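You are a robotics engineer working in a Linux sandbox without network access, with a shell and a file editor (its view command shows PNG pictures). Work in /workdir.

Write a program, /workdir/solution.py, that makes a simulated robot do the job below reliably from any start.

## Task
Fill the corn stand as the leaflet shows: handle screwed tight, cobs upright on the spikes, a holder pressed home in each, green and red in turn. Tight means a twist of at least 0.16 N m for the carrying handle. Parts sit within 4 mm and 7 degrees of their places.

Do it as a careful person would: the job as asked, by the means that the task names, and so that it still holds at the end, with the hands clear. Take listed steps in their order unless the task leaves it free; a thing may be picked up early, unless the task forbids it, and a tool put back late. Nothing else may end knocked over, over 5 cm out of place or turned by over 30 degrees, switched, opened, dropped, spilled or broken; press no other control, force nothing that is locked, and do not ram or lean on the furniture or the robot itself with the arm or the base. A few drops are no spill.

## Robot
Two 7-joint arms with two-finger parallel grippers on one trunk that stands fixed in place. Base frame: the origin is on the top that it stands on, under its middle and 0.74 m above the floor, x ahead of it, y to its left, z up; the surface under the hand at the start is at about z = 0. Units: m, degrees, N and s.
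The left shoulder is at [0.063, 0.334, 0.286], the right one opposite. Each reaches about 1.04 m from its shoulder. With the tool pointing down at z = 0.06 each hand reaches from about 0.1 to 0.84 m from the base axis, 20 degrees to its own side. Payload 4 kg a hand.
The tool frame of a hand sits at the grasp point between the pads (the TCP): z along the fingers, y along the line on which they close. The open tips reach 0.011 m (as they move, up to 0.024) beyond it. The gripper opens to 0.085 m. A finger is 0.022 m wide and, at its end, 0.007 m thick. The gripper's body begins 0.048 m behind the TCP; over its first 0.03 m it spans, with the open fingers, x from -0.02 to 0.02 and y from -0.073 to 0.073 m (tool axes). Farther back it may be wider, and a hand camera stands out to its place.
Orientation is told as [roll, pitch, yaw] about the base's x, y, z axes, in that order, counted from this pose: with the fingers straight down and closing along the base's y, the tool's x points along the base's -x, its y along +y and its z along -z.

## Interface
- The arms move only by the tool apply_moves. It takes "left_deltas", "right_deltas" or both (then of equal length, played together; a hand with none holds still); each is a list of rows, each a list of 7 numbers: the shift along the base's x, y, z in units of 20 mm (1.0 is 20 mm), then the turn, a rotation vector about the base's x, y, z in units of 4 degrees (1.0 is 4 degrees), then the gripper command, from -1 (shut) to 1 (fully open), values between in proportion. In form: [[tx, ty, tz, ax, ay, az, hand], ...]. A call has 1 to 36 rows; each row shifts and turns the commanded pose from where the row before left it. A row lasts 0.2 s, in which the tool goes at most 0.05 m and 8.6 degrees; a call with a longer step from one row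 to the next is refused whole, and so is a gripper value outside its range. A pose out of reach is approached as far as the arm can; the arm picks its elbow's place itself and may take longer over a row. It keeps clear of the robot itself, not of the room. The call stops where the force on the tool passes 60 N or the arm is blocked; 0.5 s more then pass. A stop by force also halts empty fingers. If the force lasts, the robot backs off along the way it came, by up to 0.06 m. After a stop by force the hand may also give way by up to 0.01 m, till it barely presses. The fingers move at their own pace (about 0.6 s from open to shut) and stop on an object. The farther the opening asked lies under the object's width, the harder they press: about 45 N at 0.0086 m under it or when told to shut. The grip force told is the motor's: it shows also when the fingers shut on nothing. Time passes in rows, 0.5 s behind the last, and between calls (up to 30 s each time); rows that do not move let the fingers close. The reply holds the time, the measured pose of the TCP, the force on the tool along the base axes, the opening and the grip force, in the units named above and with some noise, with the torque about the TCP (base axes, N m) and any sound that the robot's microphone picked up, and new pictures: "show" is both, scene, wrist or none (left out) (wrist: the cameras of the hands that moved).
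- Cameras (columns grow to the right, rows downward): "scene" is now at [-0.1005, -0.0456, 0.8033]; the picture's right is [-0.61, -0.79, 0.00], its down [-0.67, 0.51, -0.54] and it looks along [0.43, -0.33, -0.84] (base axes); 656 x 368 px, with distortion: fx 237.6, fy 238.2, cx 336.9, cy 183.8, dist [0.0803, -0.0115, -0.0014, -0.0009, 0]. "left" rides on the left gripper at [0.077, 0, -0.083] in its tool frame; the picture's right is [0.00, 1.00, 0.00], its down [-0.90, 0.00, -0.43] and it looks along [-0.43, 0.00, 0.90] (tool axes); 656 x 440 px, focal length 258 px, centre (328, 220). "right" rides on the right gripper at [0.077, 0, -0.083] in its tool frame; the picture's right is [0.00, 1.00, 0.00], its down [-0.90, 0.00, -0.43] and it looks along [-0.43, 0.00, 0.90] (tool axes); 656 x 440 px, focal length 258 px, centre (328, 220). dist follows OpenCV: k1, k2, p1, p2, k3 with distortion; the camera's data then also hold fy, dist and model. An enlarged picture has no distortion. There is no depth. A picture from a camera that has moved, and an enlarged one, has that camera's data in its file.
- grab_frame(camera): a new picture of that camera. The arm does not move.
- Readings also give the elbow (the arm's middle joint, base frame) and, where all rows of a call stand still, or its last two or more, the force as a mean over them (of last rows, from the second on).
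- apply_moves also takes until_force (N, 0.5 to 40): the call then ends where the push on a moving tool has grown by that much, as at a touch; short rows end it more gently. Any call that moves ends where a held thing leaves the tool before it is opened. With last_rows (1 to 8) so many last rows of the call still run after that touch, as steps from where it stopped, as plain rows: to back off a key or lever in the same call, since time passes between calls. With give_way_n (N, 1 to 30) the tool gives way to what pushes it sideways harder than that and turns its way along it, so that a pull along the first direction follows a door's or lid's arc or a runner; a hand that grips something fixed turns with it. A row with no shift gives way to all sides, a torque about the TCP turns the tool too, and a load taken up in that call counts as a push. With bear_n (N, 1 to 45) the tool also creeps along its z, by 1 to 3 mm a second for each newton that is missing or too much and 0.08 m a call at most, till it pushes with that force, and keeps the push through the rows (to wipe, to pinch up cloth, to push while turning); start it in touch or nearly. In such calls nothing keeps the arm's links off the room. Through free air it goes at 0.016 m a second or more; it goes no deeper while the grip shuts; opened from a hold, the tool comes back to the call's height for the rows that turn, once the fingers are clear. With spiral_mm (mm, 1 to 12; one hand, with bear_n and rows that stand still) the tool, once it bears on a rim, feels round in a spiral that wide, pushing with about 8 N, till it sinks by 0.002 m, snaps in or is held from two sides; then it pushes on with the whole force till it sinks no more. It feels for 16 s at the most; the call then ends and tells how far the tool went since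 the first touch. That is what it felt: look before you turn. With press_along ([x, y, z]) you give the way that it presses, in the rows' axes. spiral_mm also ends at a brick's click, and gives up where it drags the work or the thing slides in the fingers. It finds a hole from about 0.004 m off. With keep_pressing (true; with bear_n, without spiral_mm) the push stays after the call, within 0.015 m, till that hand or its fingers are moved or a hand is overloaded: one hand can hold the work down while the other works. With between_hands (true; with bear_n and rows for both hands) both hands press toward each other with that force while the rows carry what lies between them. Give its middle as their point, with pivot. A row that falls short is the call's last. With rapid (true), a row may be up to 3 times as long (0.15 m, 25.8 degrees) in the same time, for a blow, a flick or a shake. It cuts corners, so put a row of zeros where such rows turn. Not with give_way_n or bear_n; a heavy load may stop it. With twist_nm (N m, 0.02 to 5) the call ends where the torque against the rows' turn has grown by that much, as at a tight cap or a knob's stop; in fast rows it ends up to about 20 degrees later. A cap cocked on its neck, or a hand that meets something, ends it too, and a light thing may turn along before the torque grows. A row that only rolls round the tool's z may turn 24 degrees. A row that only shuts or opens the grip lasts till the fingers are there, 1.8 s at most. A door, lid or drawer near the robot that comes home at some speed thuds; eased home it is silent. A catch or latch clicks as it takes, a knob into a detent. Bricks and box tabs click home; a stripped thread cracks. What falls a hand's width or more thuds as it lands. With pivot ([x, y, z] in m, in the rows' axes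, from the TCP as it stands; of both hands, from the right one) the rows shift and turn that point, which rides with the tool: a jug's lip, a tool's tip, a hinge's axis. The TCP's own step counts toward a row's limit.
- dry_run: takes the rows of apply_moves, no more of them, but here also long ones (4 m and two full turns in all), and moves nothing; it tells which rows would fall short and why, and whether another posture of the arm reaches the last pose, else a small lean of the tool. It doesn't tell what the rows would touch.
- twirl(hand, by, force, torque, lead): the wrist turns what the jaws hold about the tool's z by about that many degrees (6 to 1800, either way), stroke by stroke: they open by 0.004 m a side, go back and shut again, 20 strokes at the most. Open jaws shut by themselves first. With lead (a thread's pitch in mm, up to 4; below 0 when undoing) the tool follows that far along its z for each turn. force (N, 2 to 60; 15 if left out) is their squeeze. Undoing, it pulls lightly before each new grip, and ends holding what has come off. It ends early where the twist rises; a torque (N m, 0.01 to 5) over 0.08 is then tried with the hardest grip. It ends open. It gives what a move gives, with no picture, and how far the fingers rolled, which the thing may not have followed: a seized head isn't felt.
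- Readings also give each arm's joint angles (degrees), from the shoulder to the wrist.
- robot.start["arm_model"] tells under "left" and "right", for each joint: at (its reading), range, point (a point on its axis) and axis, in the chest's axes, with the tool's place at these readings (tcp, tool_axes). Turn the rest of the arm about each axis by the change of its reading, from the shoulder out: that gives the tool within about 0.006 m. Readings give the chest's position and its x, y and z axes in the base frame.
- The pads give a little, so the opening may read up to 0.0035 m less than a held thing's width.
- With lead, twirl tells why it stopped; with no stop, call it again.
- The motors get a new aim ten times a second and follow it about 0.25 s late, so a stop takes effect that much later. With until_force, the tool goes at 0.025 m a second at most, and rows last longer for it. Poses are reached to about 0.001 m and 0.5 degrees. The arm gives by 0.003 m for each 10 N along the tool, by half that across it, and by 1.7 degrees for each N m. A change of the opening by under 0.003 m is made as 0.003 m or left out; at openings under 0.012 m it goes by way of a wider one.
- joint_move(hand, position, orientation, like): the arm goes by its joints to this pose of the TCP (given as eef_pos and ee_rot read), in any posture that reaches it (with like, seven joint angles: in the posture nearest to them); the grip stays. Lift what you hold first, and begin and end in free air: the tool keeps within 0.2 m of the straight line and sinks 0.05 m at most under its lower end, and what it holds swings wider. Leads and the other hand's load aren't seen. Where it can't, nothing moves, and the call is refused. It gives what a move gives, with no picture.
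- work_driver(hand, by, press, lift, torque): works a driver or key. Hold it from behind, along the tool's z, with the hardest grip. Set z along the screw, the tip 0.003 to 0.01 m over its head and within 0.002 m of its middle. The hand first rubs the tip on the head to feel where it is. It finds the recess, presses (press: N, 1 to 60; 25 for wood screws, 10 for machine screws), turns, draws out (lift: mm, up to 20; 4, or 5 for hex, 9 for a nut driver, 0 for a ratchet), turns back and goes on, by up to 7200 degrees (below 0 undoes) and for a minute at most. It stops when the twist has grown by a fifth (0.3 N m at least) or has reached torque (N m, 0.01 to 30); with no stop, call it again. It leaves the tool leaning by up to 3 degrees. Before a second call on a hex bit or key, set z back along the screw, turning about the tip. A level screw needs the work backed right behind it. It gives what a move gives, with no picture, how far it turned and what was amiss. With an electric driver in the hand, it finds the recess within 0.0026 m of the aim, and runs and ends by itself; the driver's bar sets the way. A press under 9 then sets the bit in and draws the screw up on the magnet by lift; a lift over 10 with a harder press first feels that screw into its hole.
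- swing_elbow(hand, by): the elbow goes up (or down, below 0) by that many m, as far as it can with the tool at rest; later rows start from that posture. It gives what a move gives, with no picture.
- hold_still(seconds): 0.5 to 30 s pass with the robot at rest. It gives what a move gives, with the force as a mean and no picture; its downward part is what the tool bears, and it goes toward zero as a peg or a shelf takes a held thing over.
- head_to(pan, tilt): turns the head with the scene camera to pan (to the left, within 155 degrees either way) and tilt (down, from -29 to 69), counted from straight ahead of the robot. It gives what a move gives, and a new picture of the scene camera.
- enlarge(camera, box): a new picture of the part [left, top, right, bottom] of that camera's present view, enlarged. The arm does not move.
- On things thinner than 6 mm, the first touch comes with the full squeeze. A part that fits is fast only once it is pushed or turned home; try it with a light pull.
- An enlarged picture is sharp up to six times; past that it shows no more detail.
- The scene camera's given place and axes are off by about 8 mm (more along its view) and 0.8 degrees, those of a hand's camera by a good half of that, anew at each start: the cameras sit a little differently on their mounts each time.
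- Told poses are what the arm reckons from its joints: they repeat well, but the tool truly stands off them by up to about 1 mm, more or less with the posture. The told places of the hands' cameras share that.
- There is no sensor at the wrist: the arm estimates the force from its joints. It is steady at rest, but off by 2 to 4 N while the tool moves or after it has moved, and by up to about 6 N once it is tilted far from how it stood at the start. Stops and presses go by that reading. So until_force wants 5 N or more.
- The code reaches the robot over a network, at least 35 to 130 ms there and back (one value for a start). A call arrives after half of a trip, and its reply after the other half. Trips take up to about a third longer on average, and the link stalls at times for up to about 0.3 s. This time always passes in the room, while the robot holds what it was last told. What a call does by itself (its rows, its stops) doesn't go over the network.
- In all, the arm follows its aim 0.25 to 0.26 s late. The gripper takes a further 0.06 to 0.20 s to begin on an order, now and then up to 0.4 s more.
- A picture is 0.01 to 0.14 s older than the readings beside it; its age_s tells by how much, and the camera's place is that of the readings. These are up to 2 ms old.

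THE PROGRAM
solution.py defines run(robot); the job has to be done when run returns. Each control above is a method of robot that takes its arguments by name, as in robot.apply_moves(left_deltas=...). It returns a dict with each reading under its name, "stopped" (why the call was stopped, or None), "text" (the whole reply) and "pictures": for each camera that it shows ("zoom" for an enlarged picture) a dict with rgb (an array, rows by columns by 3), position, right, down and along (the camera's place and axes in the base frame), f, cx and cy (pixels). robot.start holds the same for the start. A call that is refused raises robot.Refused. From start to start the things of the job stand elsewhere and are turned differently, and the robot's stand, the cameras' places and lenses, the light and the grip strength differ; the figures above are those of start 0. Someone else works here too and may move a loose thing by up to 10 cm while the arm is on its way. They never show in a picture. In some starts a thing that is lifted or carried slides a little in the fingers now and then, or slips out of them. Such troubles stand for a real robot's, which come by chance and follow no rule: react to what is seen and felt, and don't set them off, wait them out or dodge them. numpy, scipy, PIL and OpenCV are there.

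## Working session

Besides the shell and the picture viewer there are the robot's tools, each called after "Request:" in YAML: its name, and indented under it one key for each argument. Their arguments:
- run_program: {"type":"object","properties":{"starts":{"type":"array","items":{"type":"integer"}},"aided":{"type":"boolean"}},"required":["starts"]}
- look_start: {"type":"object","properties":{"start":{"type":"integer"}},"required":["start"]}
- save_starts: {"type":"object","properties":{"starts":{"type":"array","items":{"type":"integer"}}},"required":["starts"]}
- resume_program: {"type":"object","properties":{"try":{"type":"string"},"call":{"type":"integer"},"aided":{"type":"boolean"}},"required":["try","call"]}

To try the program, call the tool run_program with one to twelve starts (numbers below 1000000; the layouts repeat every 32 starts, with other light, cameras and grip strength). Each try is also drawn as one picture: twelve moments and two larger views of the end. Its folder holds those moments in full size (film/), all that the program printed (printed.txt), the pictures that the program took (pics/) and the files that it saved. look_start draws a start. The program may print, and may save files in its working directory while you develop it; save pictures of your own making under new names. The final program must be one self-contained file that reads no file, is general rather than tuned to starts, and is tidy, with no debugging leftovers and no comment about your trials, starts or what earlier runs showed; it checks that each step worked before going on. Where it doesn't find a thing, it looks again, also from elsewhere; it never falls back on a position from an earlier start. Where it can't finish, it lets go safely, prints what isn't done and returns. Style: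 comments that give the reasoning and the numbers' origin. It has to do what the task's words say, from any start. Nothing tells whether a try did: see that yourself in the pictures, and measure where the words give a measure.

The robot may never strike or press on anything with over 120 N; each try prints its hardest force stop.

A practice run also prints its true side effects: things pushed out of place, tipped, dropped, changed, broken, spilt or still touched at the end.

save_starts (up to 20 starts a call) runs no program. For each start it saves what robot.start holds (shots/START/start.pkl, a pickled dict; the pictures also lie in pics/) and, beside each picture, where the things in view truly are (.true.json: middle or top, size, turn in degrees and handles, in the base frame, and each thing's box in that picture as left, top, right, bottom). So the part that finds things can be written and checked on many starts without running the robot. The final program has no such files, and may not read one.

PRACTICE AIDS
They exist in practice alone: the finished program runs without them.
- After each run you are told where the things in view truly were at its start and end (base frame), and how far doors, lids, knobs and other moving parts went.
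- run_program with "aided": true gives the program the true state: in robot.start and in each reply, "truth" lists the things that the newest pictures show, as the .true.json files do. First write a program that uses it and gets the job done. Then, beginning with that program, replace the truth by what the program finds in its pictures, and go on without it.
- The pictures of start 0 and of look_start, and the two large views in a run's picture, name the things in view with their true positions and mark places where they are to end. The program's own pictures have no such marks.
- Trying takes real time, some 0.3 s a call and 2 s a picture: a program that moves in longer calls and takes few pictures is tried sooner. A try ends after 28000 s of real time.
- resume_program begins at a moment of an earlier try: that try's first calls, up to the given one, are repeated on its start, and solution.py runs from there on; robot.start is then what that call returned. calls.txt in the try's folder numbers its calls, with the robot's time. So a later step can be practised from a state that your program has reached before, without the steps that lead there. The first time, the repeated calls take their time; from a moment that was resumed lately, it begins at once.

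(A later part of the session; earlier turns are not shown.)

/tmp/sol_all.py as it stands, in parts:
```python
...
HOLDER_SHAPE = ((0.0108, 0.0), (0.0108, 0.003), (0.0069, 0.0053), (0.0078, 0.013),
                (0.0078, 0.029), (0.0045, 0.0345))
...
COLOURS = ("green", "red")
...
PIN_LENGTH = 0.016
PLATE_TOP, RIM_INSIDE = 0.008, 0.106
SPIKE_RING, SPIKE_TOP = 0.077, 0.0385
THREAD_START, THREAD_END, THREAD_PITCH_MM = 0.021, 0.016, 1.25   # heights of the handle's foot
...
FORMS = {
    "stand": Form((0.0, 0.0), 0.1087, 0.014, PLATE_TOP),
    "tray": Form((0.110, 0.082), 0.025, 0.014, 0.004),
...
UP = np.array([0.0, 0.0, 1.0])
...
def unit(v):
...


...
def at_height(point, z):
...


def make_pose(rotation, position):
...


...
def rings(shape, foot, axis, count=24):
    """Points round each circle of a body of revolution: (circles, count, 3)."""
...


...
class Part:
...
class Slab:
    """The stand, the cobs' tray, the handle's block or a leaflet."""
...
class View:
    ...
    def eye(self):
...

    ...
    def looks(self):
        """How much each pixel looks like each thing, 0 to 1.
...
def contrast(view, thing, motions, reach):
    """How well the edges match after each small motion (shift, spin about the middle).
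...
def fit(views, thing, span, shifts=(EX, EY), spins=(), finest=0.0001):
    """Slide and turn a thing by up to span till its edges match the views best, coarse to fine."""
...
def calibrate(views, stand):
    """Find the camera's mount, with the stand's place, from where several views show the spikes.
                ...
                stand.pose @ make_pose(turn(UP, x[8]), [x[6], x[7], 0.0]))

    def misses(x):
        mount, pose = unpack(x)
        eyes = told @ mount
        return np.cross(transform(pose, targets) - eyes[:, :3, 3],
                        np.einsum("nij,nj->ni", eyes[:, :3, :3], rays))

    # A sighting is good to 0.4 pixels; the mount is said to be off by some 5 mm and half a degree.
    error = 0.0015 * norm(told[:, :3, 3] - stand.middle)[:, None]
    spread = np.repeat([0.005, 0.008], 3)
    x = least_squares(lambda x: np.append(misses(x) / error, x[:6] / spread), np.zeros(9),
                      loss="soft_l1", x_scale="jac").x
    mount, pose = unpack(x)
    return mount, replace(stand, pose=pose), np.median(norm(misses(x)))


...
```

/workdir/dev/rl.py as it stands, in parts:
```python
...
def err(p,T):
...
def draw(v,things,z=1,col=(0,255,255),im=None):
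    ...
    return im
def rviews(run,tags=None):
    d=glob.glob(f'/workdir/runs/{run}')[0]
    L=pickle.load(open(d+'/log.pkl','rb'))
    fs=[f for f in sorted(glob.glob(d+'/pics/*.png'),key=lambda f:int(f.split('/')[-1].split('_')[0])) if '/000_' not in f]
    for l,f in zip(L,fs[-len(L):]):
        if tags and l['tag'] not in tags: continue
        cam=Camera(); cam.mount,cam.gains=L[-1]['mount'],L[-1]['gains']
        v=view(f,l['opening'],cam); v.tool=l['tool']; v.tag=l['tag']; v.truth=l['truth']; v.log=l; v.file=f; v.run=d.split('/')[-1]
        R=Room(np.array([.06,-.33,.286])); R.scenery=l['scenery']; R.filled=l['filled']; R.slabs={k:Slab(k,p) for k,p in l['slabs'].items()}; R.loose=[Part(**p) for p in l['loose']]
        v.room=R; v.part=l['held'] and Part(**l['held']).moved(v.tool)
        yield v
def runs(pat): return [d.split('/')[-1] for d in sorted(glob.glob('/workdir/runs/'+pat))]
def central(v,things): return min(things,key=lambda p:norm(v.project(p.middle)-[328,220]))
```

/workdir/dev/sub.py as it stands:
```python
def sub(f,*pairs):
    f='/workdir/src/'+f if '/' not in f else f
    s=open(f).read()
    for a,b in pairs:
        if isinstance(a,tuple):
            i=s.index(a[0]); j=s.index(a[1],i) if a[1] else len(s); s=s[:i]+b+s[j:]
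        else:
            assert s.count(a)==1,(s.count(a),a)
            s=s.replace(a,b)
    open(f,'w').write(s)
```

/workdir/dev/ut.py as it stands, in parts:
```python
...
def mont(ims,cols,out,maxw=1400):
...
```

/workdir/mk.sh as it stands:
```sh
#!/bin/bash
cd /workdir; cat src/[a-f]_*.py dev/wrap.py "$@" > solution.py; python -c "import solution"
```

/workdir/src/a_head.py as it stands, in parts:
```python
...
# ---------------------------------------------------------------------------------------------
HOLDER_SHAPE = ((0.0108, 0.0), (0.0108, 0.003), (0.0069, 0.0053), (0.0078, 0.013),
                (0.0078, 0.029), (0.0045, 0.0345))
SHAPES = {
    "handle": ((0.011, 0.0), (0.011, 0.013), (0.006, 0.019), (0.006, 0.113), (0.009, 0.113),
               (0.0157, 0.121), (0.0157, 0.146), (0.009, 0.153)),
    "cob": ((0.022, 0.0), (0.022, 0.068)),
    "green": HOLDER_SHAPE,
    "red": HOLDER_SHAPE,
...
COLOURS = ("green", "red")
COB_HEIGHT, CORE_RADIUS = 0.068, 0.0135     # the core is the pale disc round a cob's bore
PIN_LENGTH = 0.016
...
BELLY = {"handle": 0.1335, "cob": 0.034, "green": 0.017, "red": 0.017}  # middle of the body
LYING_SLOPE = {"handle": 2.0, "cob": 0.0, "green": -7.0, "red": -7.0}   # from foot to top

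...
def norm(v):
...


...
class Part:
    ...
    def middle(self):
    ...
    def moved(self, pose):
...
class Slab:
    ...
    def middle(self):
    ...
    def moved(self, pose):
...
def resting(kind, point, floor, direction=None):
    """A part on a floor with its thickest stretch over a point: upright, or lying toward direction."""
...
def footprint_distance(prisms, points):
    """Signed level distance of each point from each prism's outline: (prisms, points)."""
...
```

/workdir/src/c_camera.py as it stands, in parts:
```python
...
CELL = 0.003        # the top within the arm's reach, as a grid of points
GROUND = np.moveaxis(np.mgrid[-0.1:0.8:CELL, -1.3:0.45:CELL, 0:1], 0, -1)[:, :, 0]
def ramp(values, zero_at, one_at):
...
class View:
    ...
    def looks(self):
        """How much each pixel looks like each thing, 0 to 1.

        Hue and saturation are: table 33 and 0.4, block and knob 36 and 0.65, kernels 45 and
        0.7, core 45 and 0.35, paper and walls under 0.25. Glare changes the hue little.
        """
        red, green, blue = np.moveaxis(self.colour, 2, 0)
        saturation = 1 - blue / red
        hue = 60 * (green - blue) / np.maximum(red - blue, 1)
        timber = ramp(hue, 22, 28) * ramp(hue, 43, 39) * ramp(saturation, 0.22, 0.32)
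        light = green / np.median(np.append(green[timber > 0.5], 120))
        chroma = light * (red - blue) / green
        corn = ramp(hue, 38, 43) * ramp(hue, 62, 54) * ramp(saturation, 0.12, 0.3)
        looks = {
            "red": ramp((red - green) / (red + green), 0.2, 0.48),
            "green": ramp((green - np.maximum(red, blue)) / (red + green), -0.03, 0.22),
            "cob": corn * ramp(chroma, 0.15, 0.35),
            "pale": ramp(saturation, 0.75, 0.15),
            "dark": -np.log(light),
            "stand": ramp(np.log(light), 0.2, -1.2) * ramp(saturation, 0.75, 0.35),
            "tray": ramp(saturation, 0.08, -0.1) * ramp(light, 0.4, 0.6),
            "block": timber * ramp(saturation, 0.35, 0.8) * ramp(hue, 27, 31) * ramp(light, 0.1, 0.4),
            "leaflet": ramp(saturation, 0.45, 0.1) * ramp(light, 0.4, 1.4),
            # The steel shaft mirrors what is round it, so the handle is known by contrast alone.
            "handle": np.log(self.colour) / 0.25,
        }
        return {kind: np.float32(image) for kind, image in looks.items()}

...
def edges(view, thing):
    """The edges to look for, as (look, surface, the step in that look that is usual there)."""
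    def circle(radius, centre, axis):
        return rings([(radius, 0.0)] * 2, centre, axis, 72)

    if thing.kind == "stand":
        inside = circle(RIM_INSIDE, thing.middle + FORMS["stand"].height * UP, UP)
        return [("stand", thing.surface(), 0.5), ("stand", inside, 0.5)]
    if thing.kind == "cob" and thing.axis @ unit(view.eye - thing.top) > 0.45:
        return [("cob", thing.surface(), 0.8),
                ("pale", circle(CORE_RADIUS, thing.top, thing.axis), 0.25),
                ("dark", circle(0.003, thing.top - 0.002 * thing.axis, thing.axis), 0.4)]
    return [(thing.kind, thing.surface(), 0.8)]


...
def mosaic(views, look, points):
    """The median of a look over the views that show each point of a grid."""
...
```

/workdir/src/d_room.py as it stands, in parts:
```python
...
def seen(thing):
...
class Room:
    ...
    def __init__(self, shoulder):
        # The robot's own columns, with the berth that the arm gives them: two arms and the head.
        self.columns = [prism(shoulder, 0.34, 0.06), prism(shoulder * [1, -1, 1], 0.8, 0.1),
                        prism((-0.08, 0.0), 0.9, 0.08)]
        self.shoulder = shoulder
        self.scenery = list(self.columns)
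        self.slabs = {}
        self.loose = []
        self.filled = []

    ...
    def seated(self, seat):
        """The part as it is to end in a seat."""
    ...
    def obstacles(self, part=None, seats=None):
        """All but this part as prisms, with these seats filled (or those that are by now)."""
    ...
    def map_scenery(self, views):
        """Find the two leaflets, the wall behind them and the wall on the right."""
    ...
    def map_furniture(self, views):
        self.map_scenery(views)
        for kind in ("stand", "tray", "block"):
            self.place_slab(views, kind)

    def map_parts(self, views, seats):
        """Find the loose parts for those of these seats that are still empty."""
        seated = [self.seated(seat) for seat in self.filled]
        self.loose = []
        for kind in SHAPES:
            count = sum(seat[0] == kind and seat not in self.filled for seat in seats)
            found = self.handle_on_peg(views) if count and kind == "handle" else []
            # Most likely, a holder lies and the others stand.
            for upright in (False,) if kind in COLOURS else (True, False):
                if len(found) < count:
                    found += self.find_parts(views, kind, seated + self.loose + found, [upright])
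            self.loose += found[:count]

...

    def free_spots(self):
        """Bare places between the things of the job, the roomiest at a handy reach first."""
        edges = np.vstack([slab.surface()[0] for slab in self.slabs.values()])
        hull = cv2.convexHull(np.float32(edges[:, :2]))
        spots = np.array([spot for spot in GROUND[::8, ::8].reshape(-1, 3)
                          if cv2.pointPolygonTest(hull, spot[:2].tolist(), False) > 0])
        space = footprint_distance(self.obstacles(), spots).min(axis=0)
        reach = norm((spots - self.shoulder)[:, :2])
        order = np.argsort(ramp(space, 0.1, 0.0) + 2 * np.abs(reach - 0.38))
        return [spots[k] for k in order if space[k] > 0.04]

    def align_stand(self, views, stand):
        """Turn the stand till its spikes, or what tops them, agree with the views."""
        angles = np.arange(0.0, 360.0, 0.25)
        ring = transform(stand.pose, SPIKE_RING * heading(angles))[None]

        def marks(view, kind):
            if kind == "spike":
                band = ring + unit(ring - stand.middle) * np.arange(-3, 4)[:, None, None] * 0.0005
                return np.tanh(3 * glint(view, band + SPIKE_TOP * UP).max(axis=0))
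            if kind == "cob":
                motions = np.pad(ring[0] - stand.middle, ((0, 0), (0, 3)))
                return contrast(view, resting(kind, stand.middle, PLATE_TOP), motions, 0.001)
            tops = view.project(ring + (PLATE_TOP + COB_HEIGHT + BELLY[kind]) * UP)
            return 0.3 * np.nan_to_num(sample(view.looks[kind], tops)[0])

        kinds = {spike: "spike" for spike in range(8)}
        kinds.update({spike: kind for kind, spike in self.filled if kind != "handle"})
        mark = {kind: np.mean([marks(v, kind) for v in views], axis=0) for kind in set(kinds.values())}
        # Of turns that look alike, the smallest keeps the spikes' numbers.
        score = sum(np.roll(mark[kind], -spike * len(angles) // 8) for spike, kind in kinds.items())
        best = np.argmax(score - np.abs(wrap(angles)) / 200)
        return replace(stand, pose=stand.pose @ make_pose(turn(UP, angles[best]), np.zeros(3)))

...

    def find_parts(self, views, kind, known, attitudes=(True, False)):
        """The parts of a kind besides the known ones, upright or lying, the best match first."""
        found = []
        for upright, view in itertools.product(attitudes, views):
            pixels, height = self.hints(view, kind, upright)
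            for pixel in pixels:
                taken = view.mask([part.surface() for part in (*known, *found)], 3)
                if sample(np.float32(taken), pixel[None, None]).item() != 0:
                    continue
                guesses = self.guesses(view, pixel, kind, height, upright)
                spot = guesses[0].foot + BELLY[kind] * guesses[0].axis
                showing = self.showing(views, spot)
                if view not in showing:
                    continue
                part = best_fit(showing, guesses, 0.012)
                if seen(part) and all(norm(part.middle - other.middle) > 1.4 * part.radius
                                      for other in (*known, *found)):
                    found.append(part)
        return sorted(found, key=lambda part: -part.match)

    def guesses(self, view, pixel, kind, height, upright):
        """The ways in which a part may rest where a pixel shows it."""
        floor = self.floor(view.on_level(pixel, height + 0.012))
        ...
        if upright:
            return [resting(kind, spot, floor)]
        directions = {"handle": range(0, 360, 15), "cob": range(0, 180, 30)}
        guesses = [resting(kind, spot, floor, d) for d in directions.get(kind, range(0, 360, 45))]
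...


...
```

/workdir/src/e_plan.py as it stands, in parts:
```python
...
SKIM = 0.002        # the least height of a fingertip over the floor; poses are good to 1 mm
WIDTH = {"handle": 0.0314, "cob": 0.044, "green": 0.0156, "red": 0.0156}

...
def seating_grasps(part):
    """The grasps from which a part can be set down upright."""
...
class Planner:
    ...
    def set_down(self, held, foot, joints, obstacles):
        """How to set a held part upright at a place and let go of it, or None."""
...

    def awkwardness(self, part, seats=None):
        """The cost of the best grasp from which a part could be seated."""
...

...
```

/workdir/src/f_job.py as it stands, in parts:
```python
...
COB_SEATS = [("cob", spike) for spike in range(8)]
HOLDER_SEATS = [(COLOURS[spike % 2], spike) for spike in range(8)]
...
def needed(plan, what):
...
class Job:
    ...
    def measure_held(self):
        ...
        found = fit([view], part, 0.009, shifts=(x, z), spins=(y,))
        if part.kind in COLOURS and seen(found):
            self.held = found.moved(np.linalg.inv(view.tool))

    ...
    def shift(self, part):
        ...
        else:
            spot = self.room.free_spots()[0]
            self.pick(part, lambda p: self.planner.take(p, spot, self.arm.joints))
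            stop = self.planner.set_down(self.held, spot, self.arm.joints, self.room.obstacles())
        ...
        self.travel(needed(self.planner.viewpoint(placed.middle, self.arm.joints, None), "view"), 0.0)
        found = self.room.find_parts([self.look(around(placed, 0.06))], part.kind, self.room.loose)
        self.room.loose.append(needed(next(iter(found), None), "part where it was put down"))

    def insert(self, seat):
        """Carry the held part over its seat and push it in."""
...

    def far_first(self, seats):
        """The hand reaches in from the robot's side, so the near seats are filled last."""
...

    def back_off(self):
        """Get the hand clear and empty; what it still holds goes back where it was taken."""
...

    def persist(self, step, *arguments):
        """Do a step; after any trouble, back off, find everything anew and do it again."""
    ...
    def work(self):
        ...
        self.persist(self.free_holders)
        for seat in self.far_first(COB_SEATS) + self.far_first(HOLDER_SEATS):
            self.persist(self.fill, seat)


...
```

```bash
cd /workdir/dev && python - <<'E'
from sub import sub
sub('a_head.py',('SPIKE_RING, SPIKE_TOP = 0.077, 0.0385','SPIKE_RING, SPIKE_TOP = 0.078, 0.039'),('0.008, 0.106','0.008, 0.1072'),('0.1087, 0.014','0.110, 0.014'))
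sub('d_room.py',('spread = np.repeat([0.005, 0.008], 3)','spread = np.array([0.005, 0.005, 0.01, 0.008, 0.008, 0.008])'),
('''the mount is said to be off by some 5 mm and half a degree.''','''the mount is said to be off by some 5 mm (more along the
    # view) and half a degree.'''))
sub('/workdir/dev/rl.py',('''def rviews(run,tags=None):''','''MOUNT={}
def recal(run):
    Z=list(rviews(run,['calibrate_camera'])); st=next(rviews(run,['inspect_stand'])).room.stand
    MOUNT[run],st,res=calibrate(Z,st); print(run,'recal',MOUNT[run][:3,3]*1000,st.middle,res*1000)
def rviews(run,tags=None):'''),('''cam.mount,cam.gains=L[-1]['mount'],''','''cam.mount,cam.gains=MOUNT.get(run,L[-1]['mount']),'''))
E
cat > t_dim.py <<'E'
from rl import *
import sol_all
for r in runs('014*'): recal(r)
V=[v for r in runs('014*') for v in rviews(r,['measure_held','look_again','calibrate_camera'])]
print({t['name']:(t['size'],t['foot_top_z'],t['tilt']) for t in next(v for v in V if v.tag=='calibrate_camera').truth+V[8].truth+V[5].truth+V[12].truth})
S=[];H=[]
for v in V:
    if v.tag=='calibrate_camera': continue
    p=v.part if v.tag=='measure_held' else central(v,v.room.loose)
    if p.kind=='cob': S.append((v,Part('cob',p.foot-err(p,v.truth),UP)))
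    if p.kind=='handle': H.append((v,Part('handle',p.foot-err(p,v.truth),UP)))
def ev(S,e,lab):
    sol_all.edges=e; F=[fit([v],p,.003) for v,p in S]
    d=[(f.middle-p.middle)@unit(at_height(v.eye-p.middle,0))*1000 for f,(v,p) in zip(F,S)]
    print(lab,'%.3f'%np.mean([f.match for f in F]),'bias %.2f sd %.2f'%(np.mean(d),np.std(d)))
for r in(.020,.0205,.021):
  for h0,h1 in((0,.068),(0.001,.067),(0.002,.066)): ev(S,lambda view,t:[('cob',rings(((r,h0),(r,h1)),t.foot,t.axis),.8)],(r,h0,h1))
for r in(.0118,.0122,.0126): ev(S,lambda view,t:[('pale',rings(((r,.068),)*2,t.foot,t.axis,72),.25)],r)
for r in(.0044,.0048,.0052): ev(S,lambda view,t:[('dark',rings(((r,.068),)*2,t.foot,t.axis,72),.4)],r)
for r,h in((.002,.064),(.002,.063),(.0024,.063),(.002,.062)): ev(S,lambda view,t:[('dark',rings(((r,h),)*2,t.foot,t.axis,72),.4)],(r,h))
Z=[(v,Slab('stand',make_pose(np.eye(3),at_height([t for t in v.truth if t['name']=='corn stand'][0]['centre'],0)))) for v in V if v.tag=='calibrate_camera']
for r in(.109,.1095,.110,.1105): ev(Z,lambda view,t:[('stand',rings(((r,0),(r,.014)),t.middle,UP,120),.5)],r)
for r in(.105,.106,.107,.108): ev(Z,lambda view,t:[('stand',rings(((r,.014),)*2,t.middle,UP,120),.5)],r)
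sol_all.edges=edges
mont([draw(v,[p]) for v,p in H]+[cv2.resize(draw(*(Z[0][0],[Z[0][1]]))[100:210,60:224],(656,440))]*0+[draw(v,[central(v,v.room.loose)]) for v in V if v.tag=='look_again' and central(v,v.room.loose).kind in COLOURS][:2],3,'/tmp/a.png',1500)
E
python t_dim.py
```

```text
014_start34 recal [-2.3085 -2.1877 -1.4659] [ 0.3103 -0.3702  0.    ] 0.11063824299485793
014_start39 recal [-3.7634 -0.2856  0.6595] [ 0.3107 -0.5698  0.    ] 0.16346263172222883
{'corn stand': ([0.22, 0.22, 0.039], [0.0, 0.039], 0), 'corn cob': ([0.045, 0.045, 0.068], [0.004, 0.072], 0), 'carrying handle': ([0.032, 0.032, 0.153], [0.016, 0.169], 0), 'green corn holder': ([0.022, 0.022, 0.051], [-0.005, 0.026], 97), 'red corn holder': ([0.022, 0.022, 0.051], [-0.005, 0.026], 97)}
(0.02, 0, 0.068) 0.414 bias 2.53 sd 0.94
(0.02, 0.001, 0.067) 0.390 bias 2.22 sd 1.32
(0.02, 0.002, 0.066) 0.360 bias 2.45 sd 1.98
(0.0205, 0, 0.068) 0.450 bias 2.36 sd 0.74
(0.0205, 0.001, 0.067) 0.436 bias 2.06 sd 0.85
(0.0205, 0.002, 0.066) 0.402 bias 1.91 sd 1.48
(0.021, 0, 0.068) 0.426 bias 2.25 sd 0.70
(0.021, 0.001, 0.067) 0.457 bias 2.04 sd 0.66
(0.021, 0.002, 0.066) 0.433 bias 2.06 sd 0.92
0.0118 0.841 bias 0.34 sd 0.50
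0.0122 0.901 bias 0.32 sd 0.49
0.0126 0.819 bias 0.30 sd 0.46
0.0044 0.711 bias 0.02 sd 0.67
0.0048 0.698 bias -0.18 sd 0.78
0.0052 0.599 bias -0.41 sd 0.99
(0.002, 0.064) 0.880 bias -0.13 sd 1.10
(0.002, 0.063) 0.894 bias -0.97 sd 0.94
(0.0024, 0.063) 0.890 bias -1.22 sd 0.90
(0.002, 0.062) 0.892 bias -1.93 sd 0.87
0.109 0.634 bias -0.19 sd 0.83
0.1095 0.555 bias -0.02 sd 1.14
0.11 0.603 bias 0.10 sd 0.46
0.1105 0.625 bias 0.05 sd 0.42
0.105 0.304 bias -0.12 sd 1.65
0.106 0.383 bias -0.82 sd 1.07
0.107 0.506 bias -0.05 sd 0.43
0.108 0.547 bias -0.09 sd 0.57
```

View /tmp/a.png

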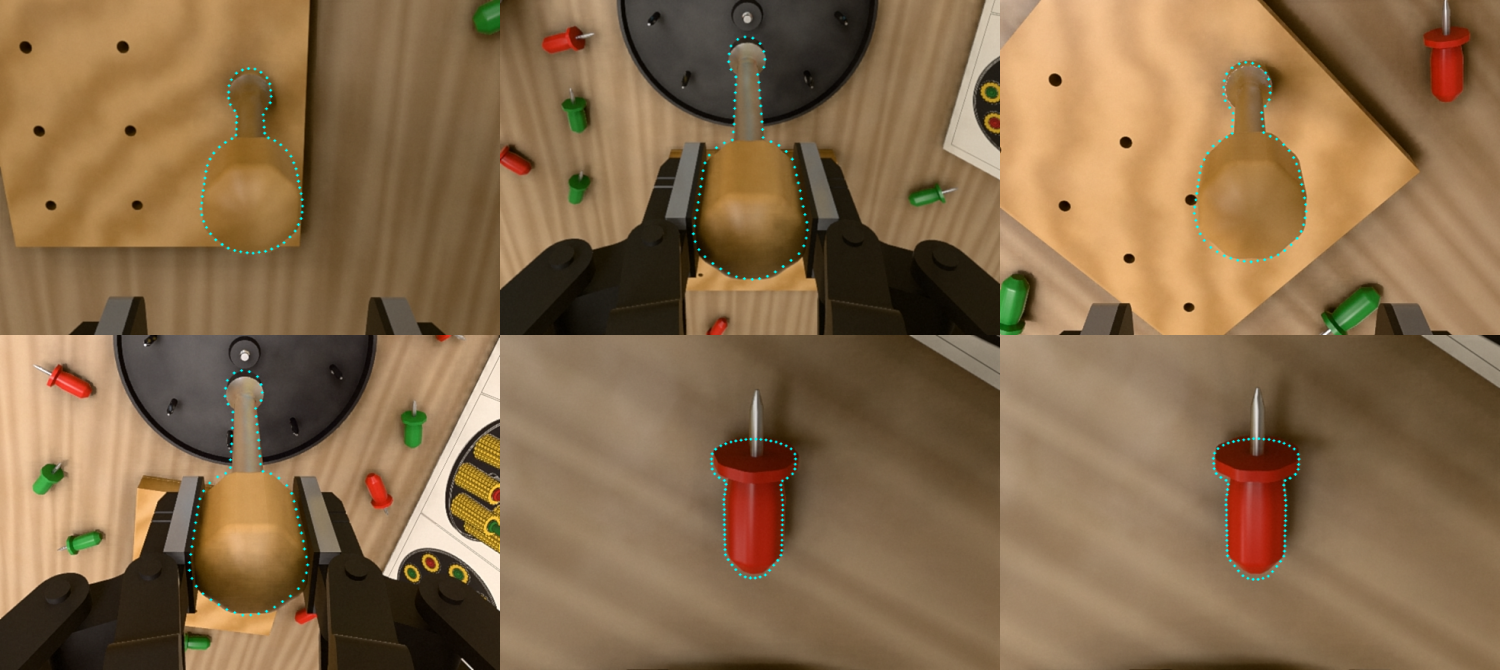

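```bash
cd /workdir/dev && cat > t_dim.py <<'E'
from rl import *
import sol_all
for r in runs('014*'): recal(r)
V=[v for r in runs('014*') for v in rviews(r,['measure_held','look_again'])]
S=[];H=[]
for v in V:
    p=v.part if v.tag=='measure_held' else central(v,v.room.loose)
    if p.kind=='cob': S.append((v,Part('cob',p.foot-err(p,v.truth),UP)))
    if p.kind in COLOURS: H.append((v,fit([v],p,.006,spins=(UP,))))
sol_all.edges=lambda view,t:[('pale',rings(((.0122,.068),)*2,t.foot,t.axis,72),.25)]
S=[(v,fit([v],p,.003)) for v,p in S]
def opt(S,shape,look):
    shape=np.array(shape)
    def sc(sh,reach):
        sol_all.edges=lambda view,t:[(t.kind,rings(sh,t.foot,t.axis),.8)]
        return np.mean([contrast(v,p,np.zeros((1,6)),reach)[0] for v,p in S])
    for st in(.001,.001,.001,.0005,.0005,.0002,.0002):
        for i in np.ndindex(shape.shape):
            c=[]
            for d in(0,-st,st): s2=shape.copy(); s2[i]+=d; c.append((sc(s2,max(st,.0006)),s2))
            m,shape=max(c,key=lambda t:t[0])
    print((shape*1000).round(1).tolist(),m); sc(shape,.001); return shape
opt(S,((.021,.001),(.021,.03),(.021,.056),(.020,.064)),'cob')
ims=[draw(v,[p]) for v,p in S[2:5]]+[np.dstack([np.uint8(np.nan_to_num(v.looks['cob'],nan=.3)*255)]*3) for v,p in S[2:5]]
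print(len(H)); opt(H,HOLDER_SHAPE,'red')
mont(ims,3,'/tmp/a.png',1500)
E
python t_dim.py
```

```text
014_start34 recal [-2.3085 -2.1877 -1.4659] [ 0.3103 -0.3702  0.    ] 0.11063824299485793
014_start39 recal [-3.7634 -0.2856  0.6595] [ 0.3107 -0.5698  0.    ] 0.16346263172222883
[[22.7, 0.9], [21.7, 28.6], [20.3, 57.7], [20.0, 66.7]] 0.6519066553459308
15
[[10.8, 0.3], [10.8, 3.0], [6.6, 5.1], [7.8, 11.9], [7.8, 29.5], [3.5, 34.5]] 0.8055000174846957
```

View /tmp/a.png

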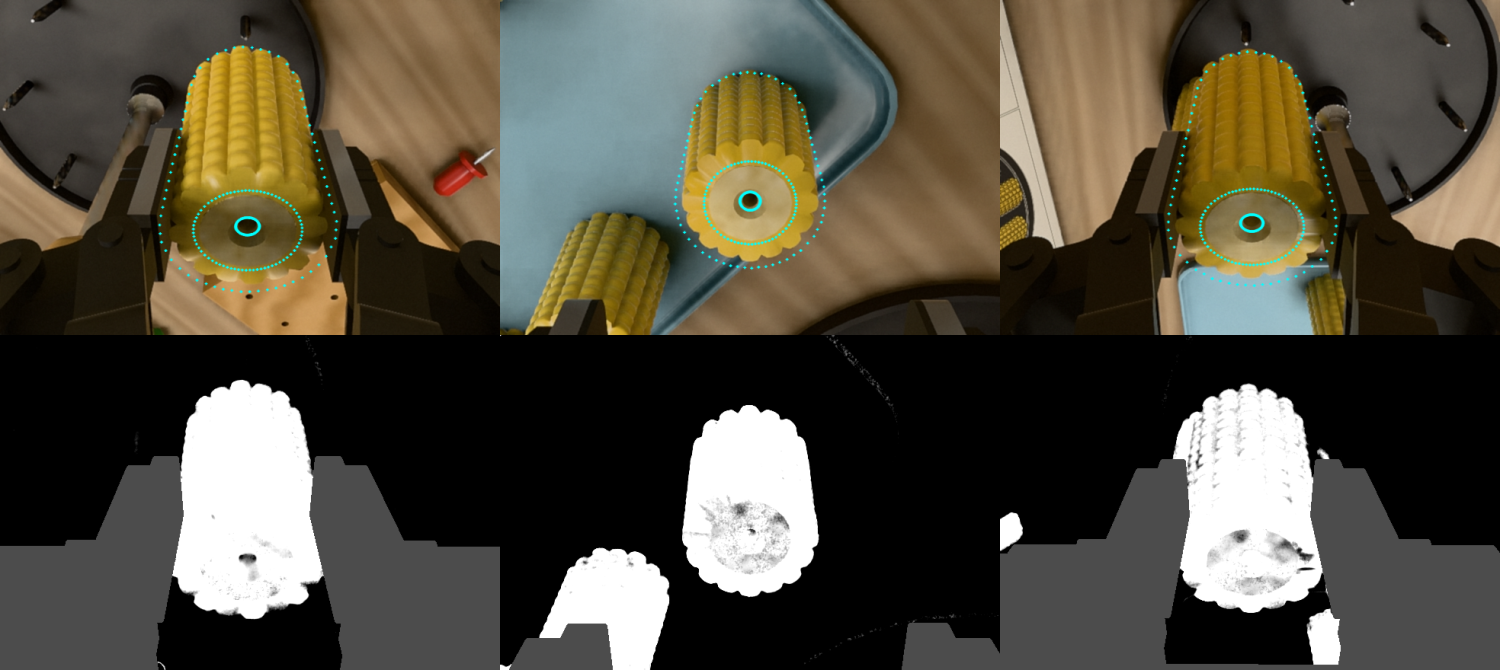

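```bash
cd /workdir/dev && python - <<'E'
from sub import sub
sub('a_head.py',(('HOLDER_SHAPE = ','SHAPES = {'),'''HOLDER_SHAPE = ((0.0108, 0.0), (0.0108, 0.003), (0.0066, 0.005), (0.0078, 0.012),
                (0.0078, 0.029), (0.0035, 0.0343))
'''),('"cob": ((0.022, 0.0), (0.022, 0.068)),','"cob": ((0.0225, 0.0), (0.0198, 0.0667), (0.0122, 0.068)),'),
('''COB_HEIGHT, CORE_RADIUS = 0.068, 0.0135     # the core is the pale disc round a cob's bore''','''CORE_RADIUS, COB_HEIGHT = SHAPES["cob"][-1]     # the core is the pale disc round a cob's bore'''),
('"cob": 0.0, "green": -7.0','"cob": -2.0, "green": -7.0'))
sub('c_camera.py',('circle(0.003, thing.top - 0.002 * thing.axis, thing.axis)','circle(0.0022, thing.top - 0.004 * thing.axis, thing.axis)'),
('''            "pale": ramp(''','''            "timber": timber,
            "pale": ramp('''),
('''        return {kind: np.float32(image)''','''        looks["stand"][looks["cob"] + looks["red"] + looks["green"] > 0.5] = np.nan    # hidden
        return {kind: np.float32(image)'''))
sub('d_room.py',(('    def free_spots','    def align_stand'),'''    def free_spots(self):
        """Bare places on the top, the roomiest at a handy reach first."""
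        spots = GROUND[::8, ::8].reshape(-1, 3)
        space = np.minimum(footprint_distance(self.obstacles(), spots).min(axis=0),
                           self.bare[::8, ::8].ravel())
        # The floor behind the arms and a board beyond the tray are of wood too.
        space[spots[:, 0] < self.shoulder[0] + 0.03] = 0
        space[spots[:, 1] > max(slab.middle[1] for slab in self.slabs.values()) + 0.1] = 0
        reach = norm((spots - self.shoulder)[:, :2])
        order = np.argsort(ramp(space, 0.1, 0.0) + 2 * np.abs(reach - 0.42))
        return [spots[k] for k in order if space[k] > 0.04]

'''),
('''        self.map_scenery(views)
''','''        self.map_scenery(views)
        self.bare = CELL * ndimage.distance_transform_edt(mosaic(views, "timber", GROUND) > 0.2)
'''),
('''        self.slabs = {}
''','''        self.bare = None        # how far round each point of the ground there is nothing but wood
        self.slabs = {}
'''),
('''        seated = [self.seated(seat) for seat in self.filled]
        self.loose = []''','''        self.loose = []'''),
('self.find_parts(views, kind, seated + self.loose + found, [upright])','self.find_parts(views, kind, [upright], found)'),
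('''kind, known, attitudes=(True, False)):
        """The parts of a kind besides the known ones, upright or lying, the best match first."""
''','''kind, attitudes=(True, False), besides=()):
        """The parts of a kind that aren't on the map, upright or lying, the best match first."""
        known = [*map(self.seated, self.filled), *self.loose, *besides]
'''),
('"cob": range(0, 180, 30)}','"cob": range(0, 360, 30)}'))
sub('e_plan.py',('"cob": 0.044,','"cob": 0.042,'),
('''    def awkwardness(''','''    def order(self, seats):
        """The order in which to fill seats: last is the one that its neighbours hinder least."""
        def cost(seat):
            others = [other for other in rest if other != seat] + self.room.filled
            stop = self.set_down(held, self.room.seated(seat).foot, np.zeros(7),
                                 self.room.obstacles(None, others))
            return stop.cost if stop else np.inf

        kind, rest, order = seats[0][0], list(seats), []
        sample = resting(kind, np.zeros(3), 0.0, 0.0 if kind in COLOURS else None)
        held = sample.moved(np.linalg.inv(min(seating_grasps(sample), key=lambda s: s.cost).pose))
        while rest:
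            order.insert(0, min(rest, key=cost))
            rest.remove(order[0])
        return order

    def awkwardness('''))
sub('f_job.py',(('    def far_first','    def back_off'),''),
('''        for seat in self.far_first(COB_SEATS) + self.far_first(HOLDER_SEATS):
            self.persist(self.fill, seat)
''','''        for seats in (COB_SEATS, HOLDER_SEATS):
            for seat in self.planner.order(seats):
                self.persist(self.fill, seat)
'''),
('part.kind, self.room.loose)','part.kind)'),
('''            spot = self.room.free_spots()[0]
''','''            spot = needed(next(iter(self.room.free_spots()), None), "free spot")
'''),
('if part.kind in COLOURS and seen(found):','if part.kind != "handle" and seen(found):'))
E
cd .. && ./mk.sh
```

```text
(no output)
```

Request:
run_program:
  starts: [34,39,32,37,40,62]
  aided: true

```text
start 34: the program ran to its end; ended at 1024 s after 465 calls; force stops 0; side effects: corn holder6 is still touched; picture: runs/015_start34/film.png
truly, at the start (base frame, m): corn stand middle [0.31, -0.37, 0.02], turned -90.0 degrees; corn cob middle [0.203, -0.042, 0.038], turned -89.0 degrees; corn cob middle [0.204, -0.11, 0.038], turned -49.0 degrees; corn cob middle [0.206, -0.178, 0.038], turned -9.0 degrees; corn cob middle [0.285, -0.041, 0.038], turned 31.0 degrees; corn cob middle [0.288, -0.177, 0.038], turned 71.0 degrees; corn cob middle [0.367, -0.039, 0.038], turned 111.0 degrees; corn cob middle [0.368, -0.107, 0.038], turned 151.0 degrees; corn cob middle [0.37, -0.175, 0.038], turned -169.0 degrees; carrying handle middle [0.37, -0.61, 0.101], turned 90.0 degrees; green corn holder middle [0.143, -0.463, 0.01], turned -147.0 degrees; green corn holder middle [0.513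, -0.568, 0.01], turned -100.0 degrees; green corn holder middle [0.151, -0.686, 0.01], turned -122.0 degrees; green corn holder middle [0.128, -0.556, 0.01], turned -166.0 degrees; red corn holder middle [0.061, -0.519, 0.01], turned -101.0 degrees; red corn holder middle [0.152, -0.392, 0.01], turned 142.0 degrees
truly, at the end (base frame, m): corn stand middle [0.309, -0.37, 0.02], turned -90.0 degrees; corn cob middle [0.255, -0.425, 0.042], turned 154.0 degrees; corn cob middle [0.365, -0.425, 0.042], turned -94.0 degrees; corn cob middle [0.387, -0.369, 0.042], turned -94.0 degrees; corn cob middle [0.231, -0.37, 0.042], turned -14.0 degrees; corn cob middle [0.365, -0.314, 0.042], turned 71.0 degrees; corn cob middle [0.31, -0.448, 0.042], turned 46.0 degrees; corn cob middle [0.309, -0.291, 0.042], turned 146.0 degrees; corn cob middle [0.254, -0.315, 0.042], turned -174.0 degrees; carrying handle middle [0.309, -0.37, 0.093], turned 143.0 degrees; green corn holder middle [0.511, -0.567, 0.01], turned -125.0 degrees; green corn holder middle [0.151, -0.686, 0.01], turned -122.0 degrees; green corn holder middle [0.461, -0.718, 0.288], turned 174.0 degrees; red corn holder middle [0.061, -0.519, 0.01], turned -101.0 degrees; red corn holder middle [0.162, -0.803, 0.01], turned 23.0 degrees; red corn holder middle [0.533, -0.7, 0.01], turned -118.0 degrees
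Trouble: the arm fell short
Trouble: it found no way there; nothing moved
Trouble: it found no way there; nothing moved
Trouble: it found no way there; nothing moved
Trouble: it found no way there; nothing moved
Trouble: it found no way there; nothing moved
Trouble: it found no way there; nothing moved
Trouble: it found no way there; nothing moved
Trouble: it found no way there; nothing moved
Trouble: it found no way there; nothing moved
Not done: giving up [('green', 0), ('red', 1), ('green', 2), ('red', 3), ('green', 4), ('red', 5), ('green', 6), ('red', 7)]
t 1024 cpu 105 pics 94

start 39: the program ran to its end; ended at 1784 s after 942 calls; force stops 0; side effects: none; picture: runs/015_start39/film.png
truly, at the start (base frame, m): corn stand middle [0.31, -0.57, 0.02], turned -90.0 degrees; corn cob middle [0.274, -0.243, 0.038], turned -92.0 degrees; corn cob middle [0.271, -0.311, 0.038], turned -52.0 degrees; corn cob middle [0.268, -0.379, 0.038], turned -12.0 degrees; corn cob middle [0.356, -0.247, 0.038], turned 28.0 degrees; corn cob middle [0.35, -0.383, 0.038], turned 68.0 degrees; corn cob middle [0.438, -0.25, 0.038], turned 108.0 degrees; corn cob middle [0.435, -0.318, 0.038], turned 148.0 degrees; corn cob middle [0.432, -0.386, 0.038], turned -172.0 degrees; carrying handle middle [0.37, -0.81, 0.101], turned 90.0 degrees; green corn holder middle [0.139, -0.727, 0.01], turned -176.0 degrees; green corn holder middle [0.476, -0.609, 0.01], turned -121.0 degrees; green corn holder middle [0.167, -0.809, 0.01], turned 38.0 degrees; green corn holder middle [0.308, -0.954, 0.01], turned -55.0 degrees; red corn holder middle [0.465, -0.519, 0.01], turned -145.0 degrees; red corn holder middle [0.472, -0.691, 0.01], turned 73.0 degrees
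truly, at the end (base frame, m): corn stand middle [0.31, -0.57, 0.02], turned -90.0 degrees; corn cob middle [0.365, -0.625, 0.042], turned -111.0 degrees; corn cob middle [0.389, -0.569, 0.042], turned -144.0 degrees; corn cob middle [0.31, -0.647, 0.042], turned 12.0 degrees; corn cob middle [0.232, -0.571, 0.042], turned -103.0 degrees; corn cob middle [0.365, -0.515, 0.042], turned -10.0 degrees; corn cob middle [0.256, -0.515, 0.042], turned 63.0 degrees; corn cob middle [0.311, -0.493, 0.042], turned 143.0 degrees; corn cob middle [0.256, -0.626, 0.042], turned 69.0 degrees; carrying handle middle [0.31, -0.57, 0.093], turned 67.0 degrees; green corn holder middle [0.139, -0.727, 0.01], turned -176.0 degrees; green corn holder middle [0.476, -0.609, 0.01], turned -121.0 degrees; green corn holder middle [0.167, -0.809, 0.01], turned 38.0 degrees; green corn holder middle [0.308, -0.954, 0.01], turned -55.0 degrees; red corn holder middle [0.602, -0.287, 0.01], turned -86.0 degrees; red corn holder middle [0.472, -0.691, 0.01], turned 73.0 degrees
Trouble: the cob part doesn't go into its seat
Trouble: the cob part doesn't show in its seat
Trouble: the cob part doesn't go into its seat
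Trouble: the cob part doesn't show in its seat
Trouble: the cob part doesn't show in its seat
Trouble: the cob part doesn't show in its seat
Trouble: the cob part doesn't show in its seat
Trouble: the cob part doesn't show in its seat
Trouble: the cob part doesn't show in its seat
Trouble: it found no way there; nothing moved
Trouble: it found no way there; nothing moved
Trouble: it found no way there; nothing moved
Trouble: no clear way for the arm
Trouble: it found no way there; nothing moved
Trouble: it found no way there; nothing moved
Trouble: no clear way for the arm
Trouble: no clear way for the arm
Not done: giving up [('green', 0), ('red', 1), ('green', 2), ('red', 3), ('green', 4), ('red', 5), ('green', 6), ('red', 7)]
t 1784 cpu 240 pics 237

start 32: the program ran to its end; ended at 1413 s after 722 calls; force stops 0; side effects: none; picture: runs/015_start32/film.png
truly, at the start (base frame, m): corn stand middle [0.338, -0.382, 0.02], turned -5.0 degrees; corn cob middle [0.192, -0.054, 0.038], turned -88.0 degrees; corn cob middle [0.194, -0.122, 0.038], turned -48.0 degrees; corn cob middle [0.197, -0.19, 0.038], turned -8.0 degrees; corn cob middle [0.274, -0.051, 0.038], turned 32.0 degrees; corn cob middle [0.279, -0.187, 0.038], turned 72.0 degrees; corn cob middle [0.356, -0.048, 0.038], turned 112.0 degrees; corn cob middle [0.358, -0.116, 0.038], turned 152.0 degrees; corn cob middle [0.361, -0.184, 0.038], turned -168.0 degrees; carrying handle middle [0.37, -0.61, 0.101], turned 90.0 degrees; green corn holder middle [0.078, -0.517, 0.01], turned -102.0 degrees; green corn holder middle [0.171, -0.395, 0.01], turned -7.0 degrees; green corn holder middle [0.48, -0.603, 0.01], turned -100.0 degrees; green corn holder middle [0.089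, -0.445, 0.01], turned -148.0 degrees; red corn holder middle [0.164, -0.63, 0.01], turned -171.0 degrees; red corn holder middle [0.14, -0.724, 0.01], turned 161.0 degrees
truly, at the end (base frame, m): corn stand middle [0.339, -0.381, 0.02], turned -4.0 degrees; corn cob middle [0.332, -0.459, 0.042], turned 177.0 degrees; corn cob middle [0.417, -0.387, 0.042], turned -97.0 degrees; corn cob middle [0.39, -0.441, 0.042], turned -170.0 degrees; corn cob middle [0.345, -0.304, 0.042], turned -97.0 degrees; corn cob middle [0.399, -0.33, 0.042], turned 153.0 degrees; corn cob middle [0.28, -0.432, 0.042], turned 82.0 degrees; corn cob middle [0.261, -0.376, 0.042], turned 137.0 degrees; corn cob middle [0.288, -0.322, 0.042], turned -173.0 degrees; carrying handle middle [0.339, -0.381, 0.093], turned 94.0 degrees; green corn holder middle [0.078, -0.517, 0.01], turned -102.0 degrees; green corn holder middle [0.098, -0.825, 0.01], turned 103.0 degrees; green corn holder middle [0.48, -0.603, 0.01], turned -100.0 degrees; green corn holder middle [0.089, -0.445, 0.01], turned -148.0 degrees; red corn holder middle [0.16, -0.302, 0.01], turned -115.0 degrees; red corn holder middle [0.142, -0.527, 0.01], turned 121.0 degrees
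Trouble: no clear way for the arm
Trouble: no clear way for the arm
Trouble: no clear way for the arm
Trouble: no clear way for the arm
Trouble: no clear way for the arm
Trouble: the hand met something on its way down
Trouble: the cob part doesn't show in its seat
Trouble: the cob part doesn't show in its seat
Trouble: the cob part doesn't go into its seat
Trouble: the cob part doesn't go into its seat
Trouble: it found no way there; nothing moved
Trouble: the cob part doesn't show in its seat
Trouble: the cob part doesn't show in its seat
Trouble: the cob part doesn't show in its seat
Not done: giving up [('cob', 7), ('green', 0), ('red', 1), ('green', 2), ('red', 3), ('green', 4), ('red', 5), ('green', 6), ('red', 7)]
t 1413 cpu 177 pics 190

start 37: the program ran to its end; ended at 1024 s after 494 calls; force stops 0; side effects: corn holder1 is still touched; picture: runs/015_start37/film.png
truly, at the start (base frame, m): corn stand middle [0.09, -0.634, 0.02], turned -90.0 degrees; corn cob middle [0.198, -0.296, 0.038], turned -98.0 degrees; corn cob middle [0.188, -0.364, 0.038], turned -58.0 degrees; corn cob middle [0.279, -0.309, 0.038], turned 22.0 degrees; corn cob middle [0.259, -0.443, 0.038], turned 62.0 degrees; corn cob middle [0.361, -0.321, 0.038], turned 102.0 degrees; corn cob middle [0.351, -0.388, 0.038], turned 142.0 degrees; corn cob middle [0.341, -0.455, 0.038], turned -178.0 degrees; carrying handle middle [0.32, -0.86, 0.101], turned 90.0 degrees; green corn holder middle [0.247, -0.536, 0.01], turned -116.0 degrees; green corn holder middle [0.316, -0.655, 0.01], turned 100.0 degrees; green corn holder middle [0.378, -0.724, 0.01], turned 104.0 degrees; green corn holder middle [0.342, -1.022, 0.01], turned 77.0 degrees; red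 corn holder middle [0.288, -0.719, 0.01], turned 82.0 degrees; red corn holder middle [0.269, -0.993, 0.01], turned -75.0 degrees; red corn holder middle [0.414, -0.614, 0.01], turned -7.0 degrees
truly, at the end (base frame, m): corn stand middle [0.09, -0.633, 0.02], turned -90.0 degrees; corn cob middle [0.145, -0.689, 0.042], turned -157.0 degrees; corn cob middle [0.09, -0.712, 0.042], turned -33.0 degrees; corn cob middle [0.035, -0.689, 0.042], turned -28.0 degrees; corn cob middle [0.013, -0.632, 0.042], turned -79.0 degrees; corn cob middle [0.035, -0.577, 0.042], turned -3.0 degrees; corn cob middle [0.146, -0.578, 0.042], turned 81.0 degrees; corn cob middle [0.091, -0.555, 0.042], turned -78.0 degrees; carrying handle middle [0.09, -0.633, 0.093], turned 123.0 degrees; green corn holder middle [0.506, -0.335, 0.01], turned -86.0 degrees; green corn holder middle [0.316, -0.655, 0.01], turned 100.0 degrees; green corn holder middle [0.378, -0.724, 0.01], turned 104.0 degrees; red corn holder middle [-0.117, -0.842, 0.281], turned 98.0 degrees; red corn holder middle [0.269, -0.993, 0.01], turned -75.0 degrees; red corn holder middle [0.414, -0.614, 0.01], turned -7.0 degrees; red corn holder middle [0.035, -0.577, 0.085], turned 162.0 degrees
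Trouble: the cob part doesn't go into its seat
Trouble: the hand met something on its way down
Trouble: the arm fell short
Trouble: it found no way there; nothing moved
Trouble: it found no way there; nothing moved
Trouble: it found no way there; nothing moved
Trouble: it found no way there; nothing moved
Trouble: it found no way there; nothing moved
Trouble: it found no way there; nothing moved
Trouble: it found no way there; nothing moved
Not done: giving up [('green', 0), ('red', 1), ('green', 2), ('red', 3), ('green', 4), ('red', 5), ('green', 6), ('red', 7)]
t 1024 cpu 86 pics 113

start 40: the program ran to its end; ended at 878 s after 367 calls; force stops 0; side effects: none; picture: runs/015_start40/film.png
truly, at the start (base frame, m): corn stand middle [0.26, -0.37, 0.02], turned -90.0 degrees; corn cob middle [0.16, -0.063, 0.038], turned -89.0 degrees; corn cob middle [0.161, -0.131, 0.038], turned -49.0 degrees; corn cob middle [0.161, -0.199, 0.038], turned -9.0 degrees; corn cob middle [0.242, -0.063, 0.038], turned 31.0 degrees; corn cob middle [0.243, -0.199, 0.038], turned 71.0 degrees; corn cob middle [0.324, -0.062, 0.038], turned 111.0 degrees; corn cob middle [0.325, -0.13, 0.038], turned 151.0 degrees; corn cob middle [0.325, -0.198, 0.038], turned -169.0 degrees; carrying handle middle [0.32, -0.61, 0.101], turned 90.0 degrees; green corn holder middle [0.06, -0.705, 0.01], turned -168.0 degrees; green corn holder middle [0.414, -0.414, 0.01], turned 154.0 degrees; green corn holder middle [0.088, -0.541, 0.01], turned -134.0 degrees; red corn holder middle [0.354, -0.741, 0.01], turned -35.0 degrees; red corn holder middle [0.04, -0.601, 0.01], turned 163.0 degrees; red corn holder middle [0.406, -0.563, 0.01], turned -65.0 degrees
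truly, at the end (base frame, m): corn stand middle [0.259, -0.37, 0.02], turned -90.0 degrees; corn cob middle [0.16, -0.063, 0.038], turned -89.0 degrees; corn cob middle [0.161, -0.131, 0.038], turned -49.0 degrees; corn cob middle [0.161, -0.199, 0.038], turned -9.0 degrees; corn cob middle [0.204, -0.426, 0.042], turned 15.0 degrees; corn cob middle [0.243, -0.199, 0.038], turned 71.0 degrees; corn cob middle [0.092, -0.82, 0.034], turned -2.0 degrees; corn cob middle [0.26, -0.448, 0.042], turned 165.0 degrees; corn cob middle [0.325, -0.198, 0.038], turned -169.0 degrees; carrying handle middle [0.259, -0.37, 0.093], turned 154.0 degrees; green corn holder middle [0.06, -0.705, 0.01], turned -168.0 degrees; green corn holder middle [0.201, -0.603, 0.033], turned 98.0 degrees; green corn holder middle [0.483, -0.058, 0.01], turned -145.0 degrees; red corn holder middle [0.354, -0.741, 0.01], turned -35.0 degrees; red corn holder middle [0.04, -0.601, 0.01], turned 163.0 degrees; red corn holder middle [0.406, -0.563, 0.01], turned -65.0 degrees
Trouble: found no grasp
Trouble: found no grasp
Trouble: found no grasp
Trouble: found no grasp
Trouble: found no grasp
Trouble: found no grasp
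Trouble: found no grasp
Trouble: found no grasp
Not done: giving up [('cob', 0), ('cob', 1), ('cob', 2), ('cob', 3), ('cob', 4), ('cob', 7), ('green', 0), ('red', 1), ('green', 2), ('red', 3), ('green', 4), ('red', 5), ('green', 6), ('red', 7)]
t 878 cpu 118 pics 85

start 62: the program ran to its end; ended at 818 s after 306 calls; force stops 1, the hardest at 68 N; side effects: none; picture: runs/015_start62/film.png
truly, at the start (base frame, m): corn stand middle [0.31, -0.37, 0.02], turned -90.0 degrees; corn cob middle [0.278, -0.055, 0.038], turned -87.0 degrees; corn cob middle [0.282, -0.123, 0.038], turned -47.0 degrees; corn cob middle [0.286, -0.191, 0.038], turned -7.0 degrees; corn cob middle [0.36, -0.05, 0.038], turned 33.0 degrees; corn cob middle [0.367, -0.186, 0.038], turned 73.0 degrees; corn cob middle [0.442, -0.046, 0.038], turned 113.0 degrees; corn cob middle [0.445, -0.114, 0.038], turned 153.0 degrees; corn cob middle [0.449, -0.182, 0.038], turned -167.0 degrees; carrying handle middle [0.37, -0.61, 0.101], turned 90.0 degrees; green corn holder middle [0.042, -0.489, 0.01], turned 172.0 degrees; green corn holder middle [0.152, -0.478, 0.01], turned 127.0 degrees; green corn holder middle [0.458, -0.587, 0.01], turned 66.0 degrees; green corn holder middle [0.463, -0.733, 0.01], turned -116.0 degrees; red corn holder middle [0.134, -0.402, 0.01], turned -106.0 degrees; red corn holder middle [0.256, -0.633, 0.033], turned 54.0 degrees
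truly, at the end (base frame, m): corn stand middle [0.31, -0.369, 0.02], turned -90.0 degrees; corn cob middle [0.255, -0.424, 0.042], turned 147.0 degrees; corn cob middle [0.282, -0.123, 0.038], turned -47.0 degrees; corn cob middle [0.286, -0.191, 0.038], turned -7.0 degrees; corn cob middle [0.36, -0.05, 0.038], turned 33.0 degrees; corn cob middle [0.367, -0.18, 0.038], turned 74.0 degrees; corn cob middle [0.443, -0.057, 0.038], turned 105.0 degrees; corn cob middle [0.446, -0.114, 0.038], turned 153.0 degrees; corn cob middle [0.449, -0.182, 0.038], turned -167.0 degrees; carrying handle middle [0.31, -0.369, 0.093], turned 100.0 degrees; green corn holder middle [0.042, -0.489, 0.01], turned 172.0 degrees; green corn holder middle [0.136, -0.774, 0.01], turned 67.0 degrees; green corn holder middle [0.458, -0.587, 0.01], turned 66.0 degrees; green corn holder middle [0.463, -0.733, 0.01], turned -116.0 degrees; red corn holder middle [0.254, -0.801, 0.01], turned -27.0 degrees; red corn holder middle [0.256, -0.633, 0.033], turned 54.0 degrees
Trouble: it found no way there; nothing moved
Trouble: it found no way there; nothing moved
Trouble: the cob part slipped out of the fingers
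Trouble: no clear way for the arm
Trouble: it found no way there; nothing moved
Trouble: it found no way there; nothing moved
Trouble: stopped (right hand): the force on the tool passed its limit at 68 N (the readings are from after the stop); the commanded pose is now the measured one
Trouble: no clear way for the arm
Not done: giving up [('cob', 0), ('cob', 1), ('cob', 2), ('cob', 3), ('cob', 4), ('cob', 6), ('cob', 7), ('green', 0), ('red', 1), ('green', 2), ('red', 3), ('green', 4), ('red', 5), ('green', 6), ('red', 7)]
t 818 cpu 133 pics 71
```

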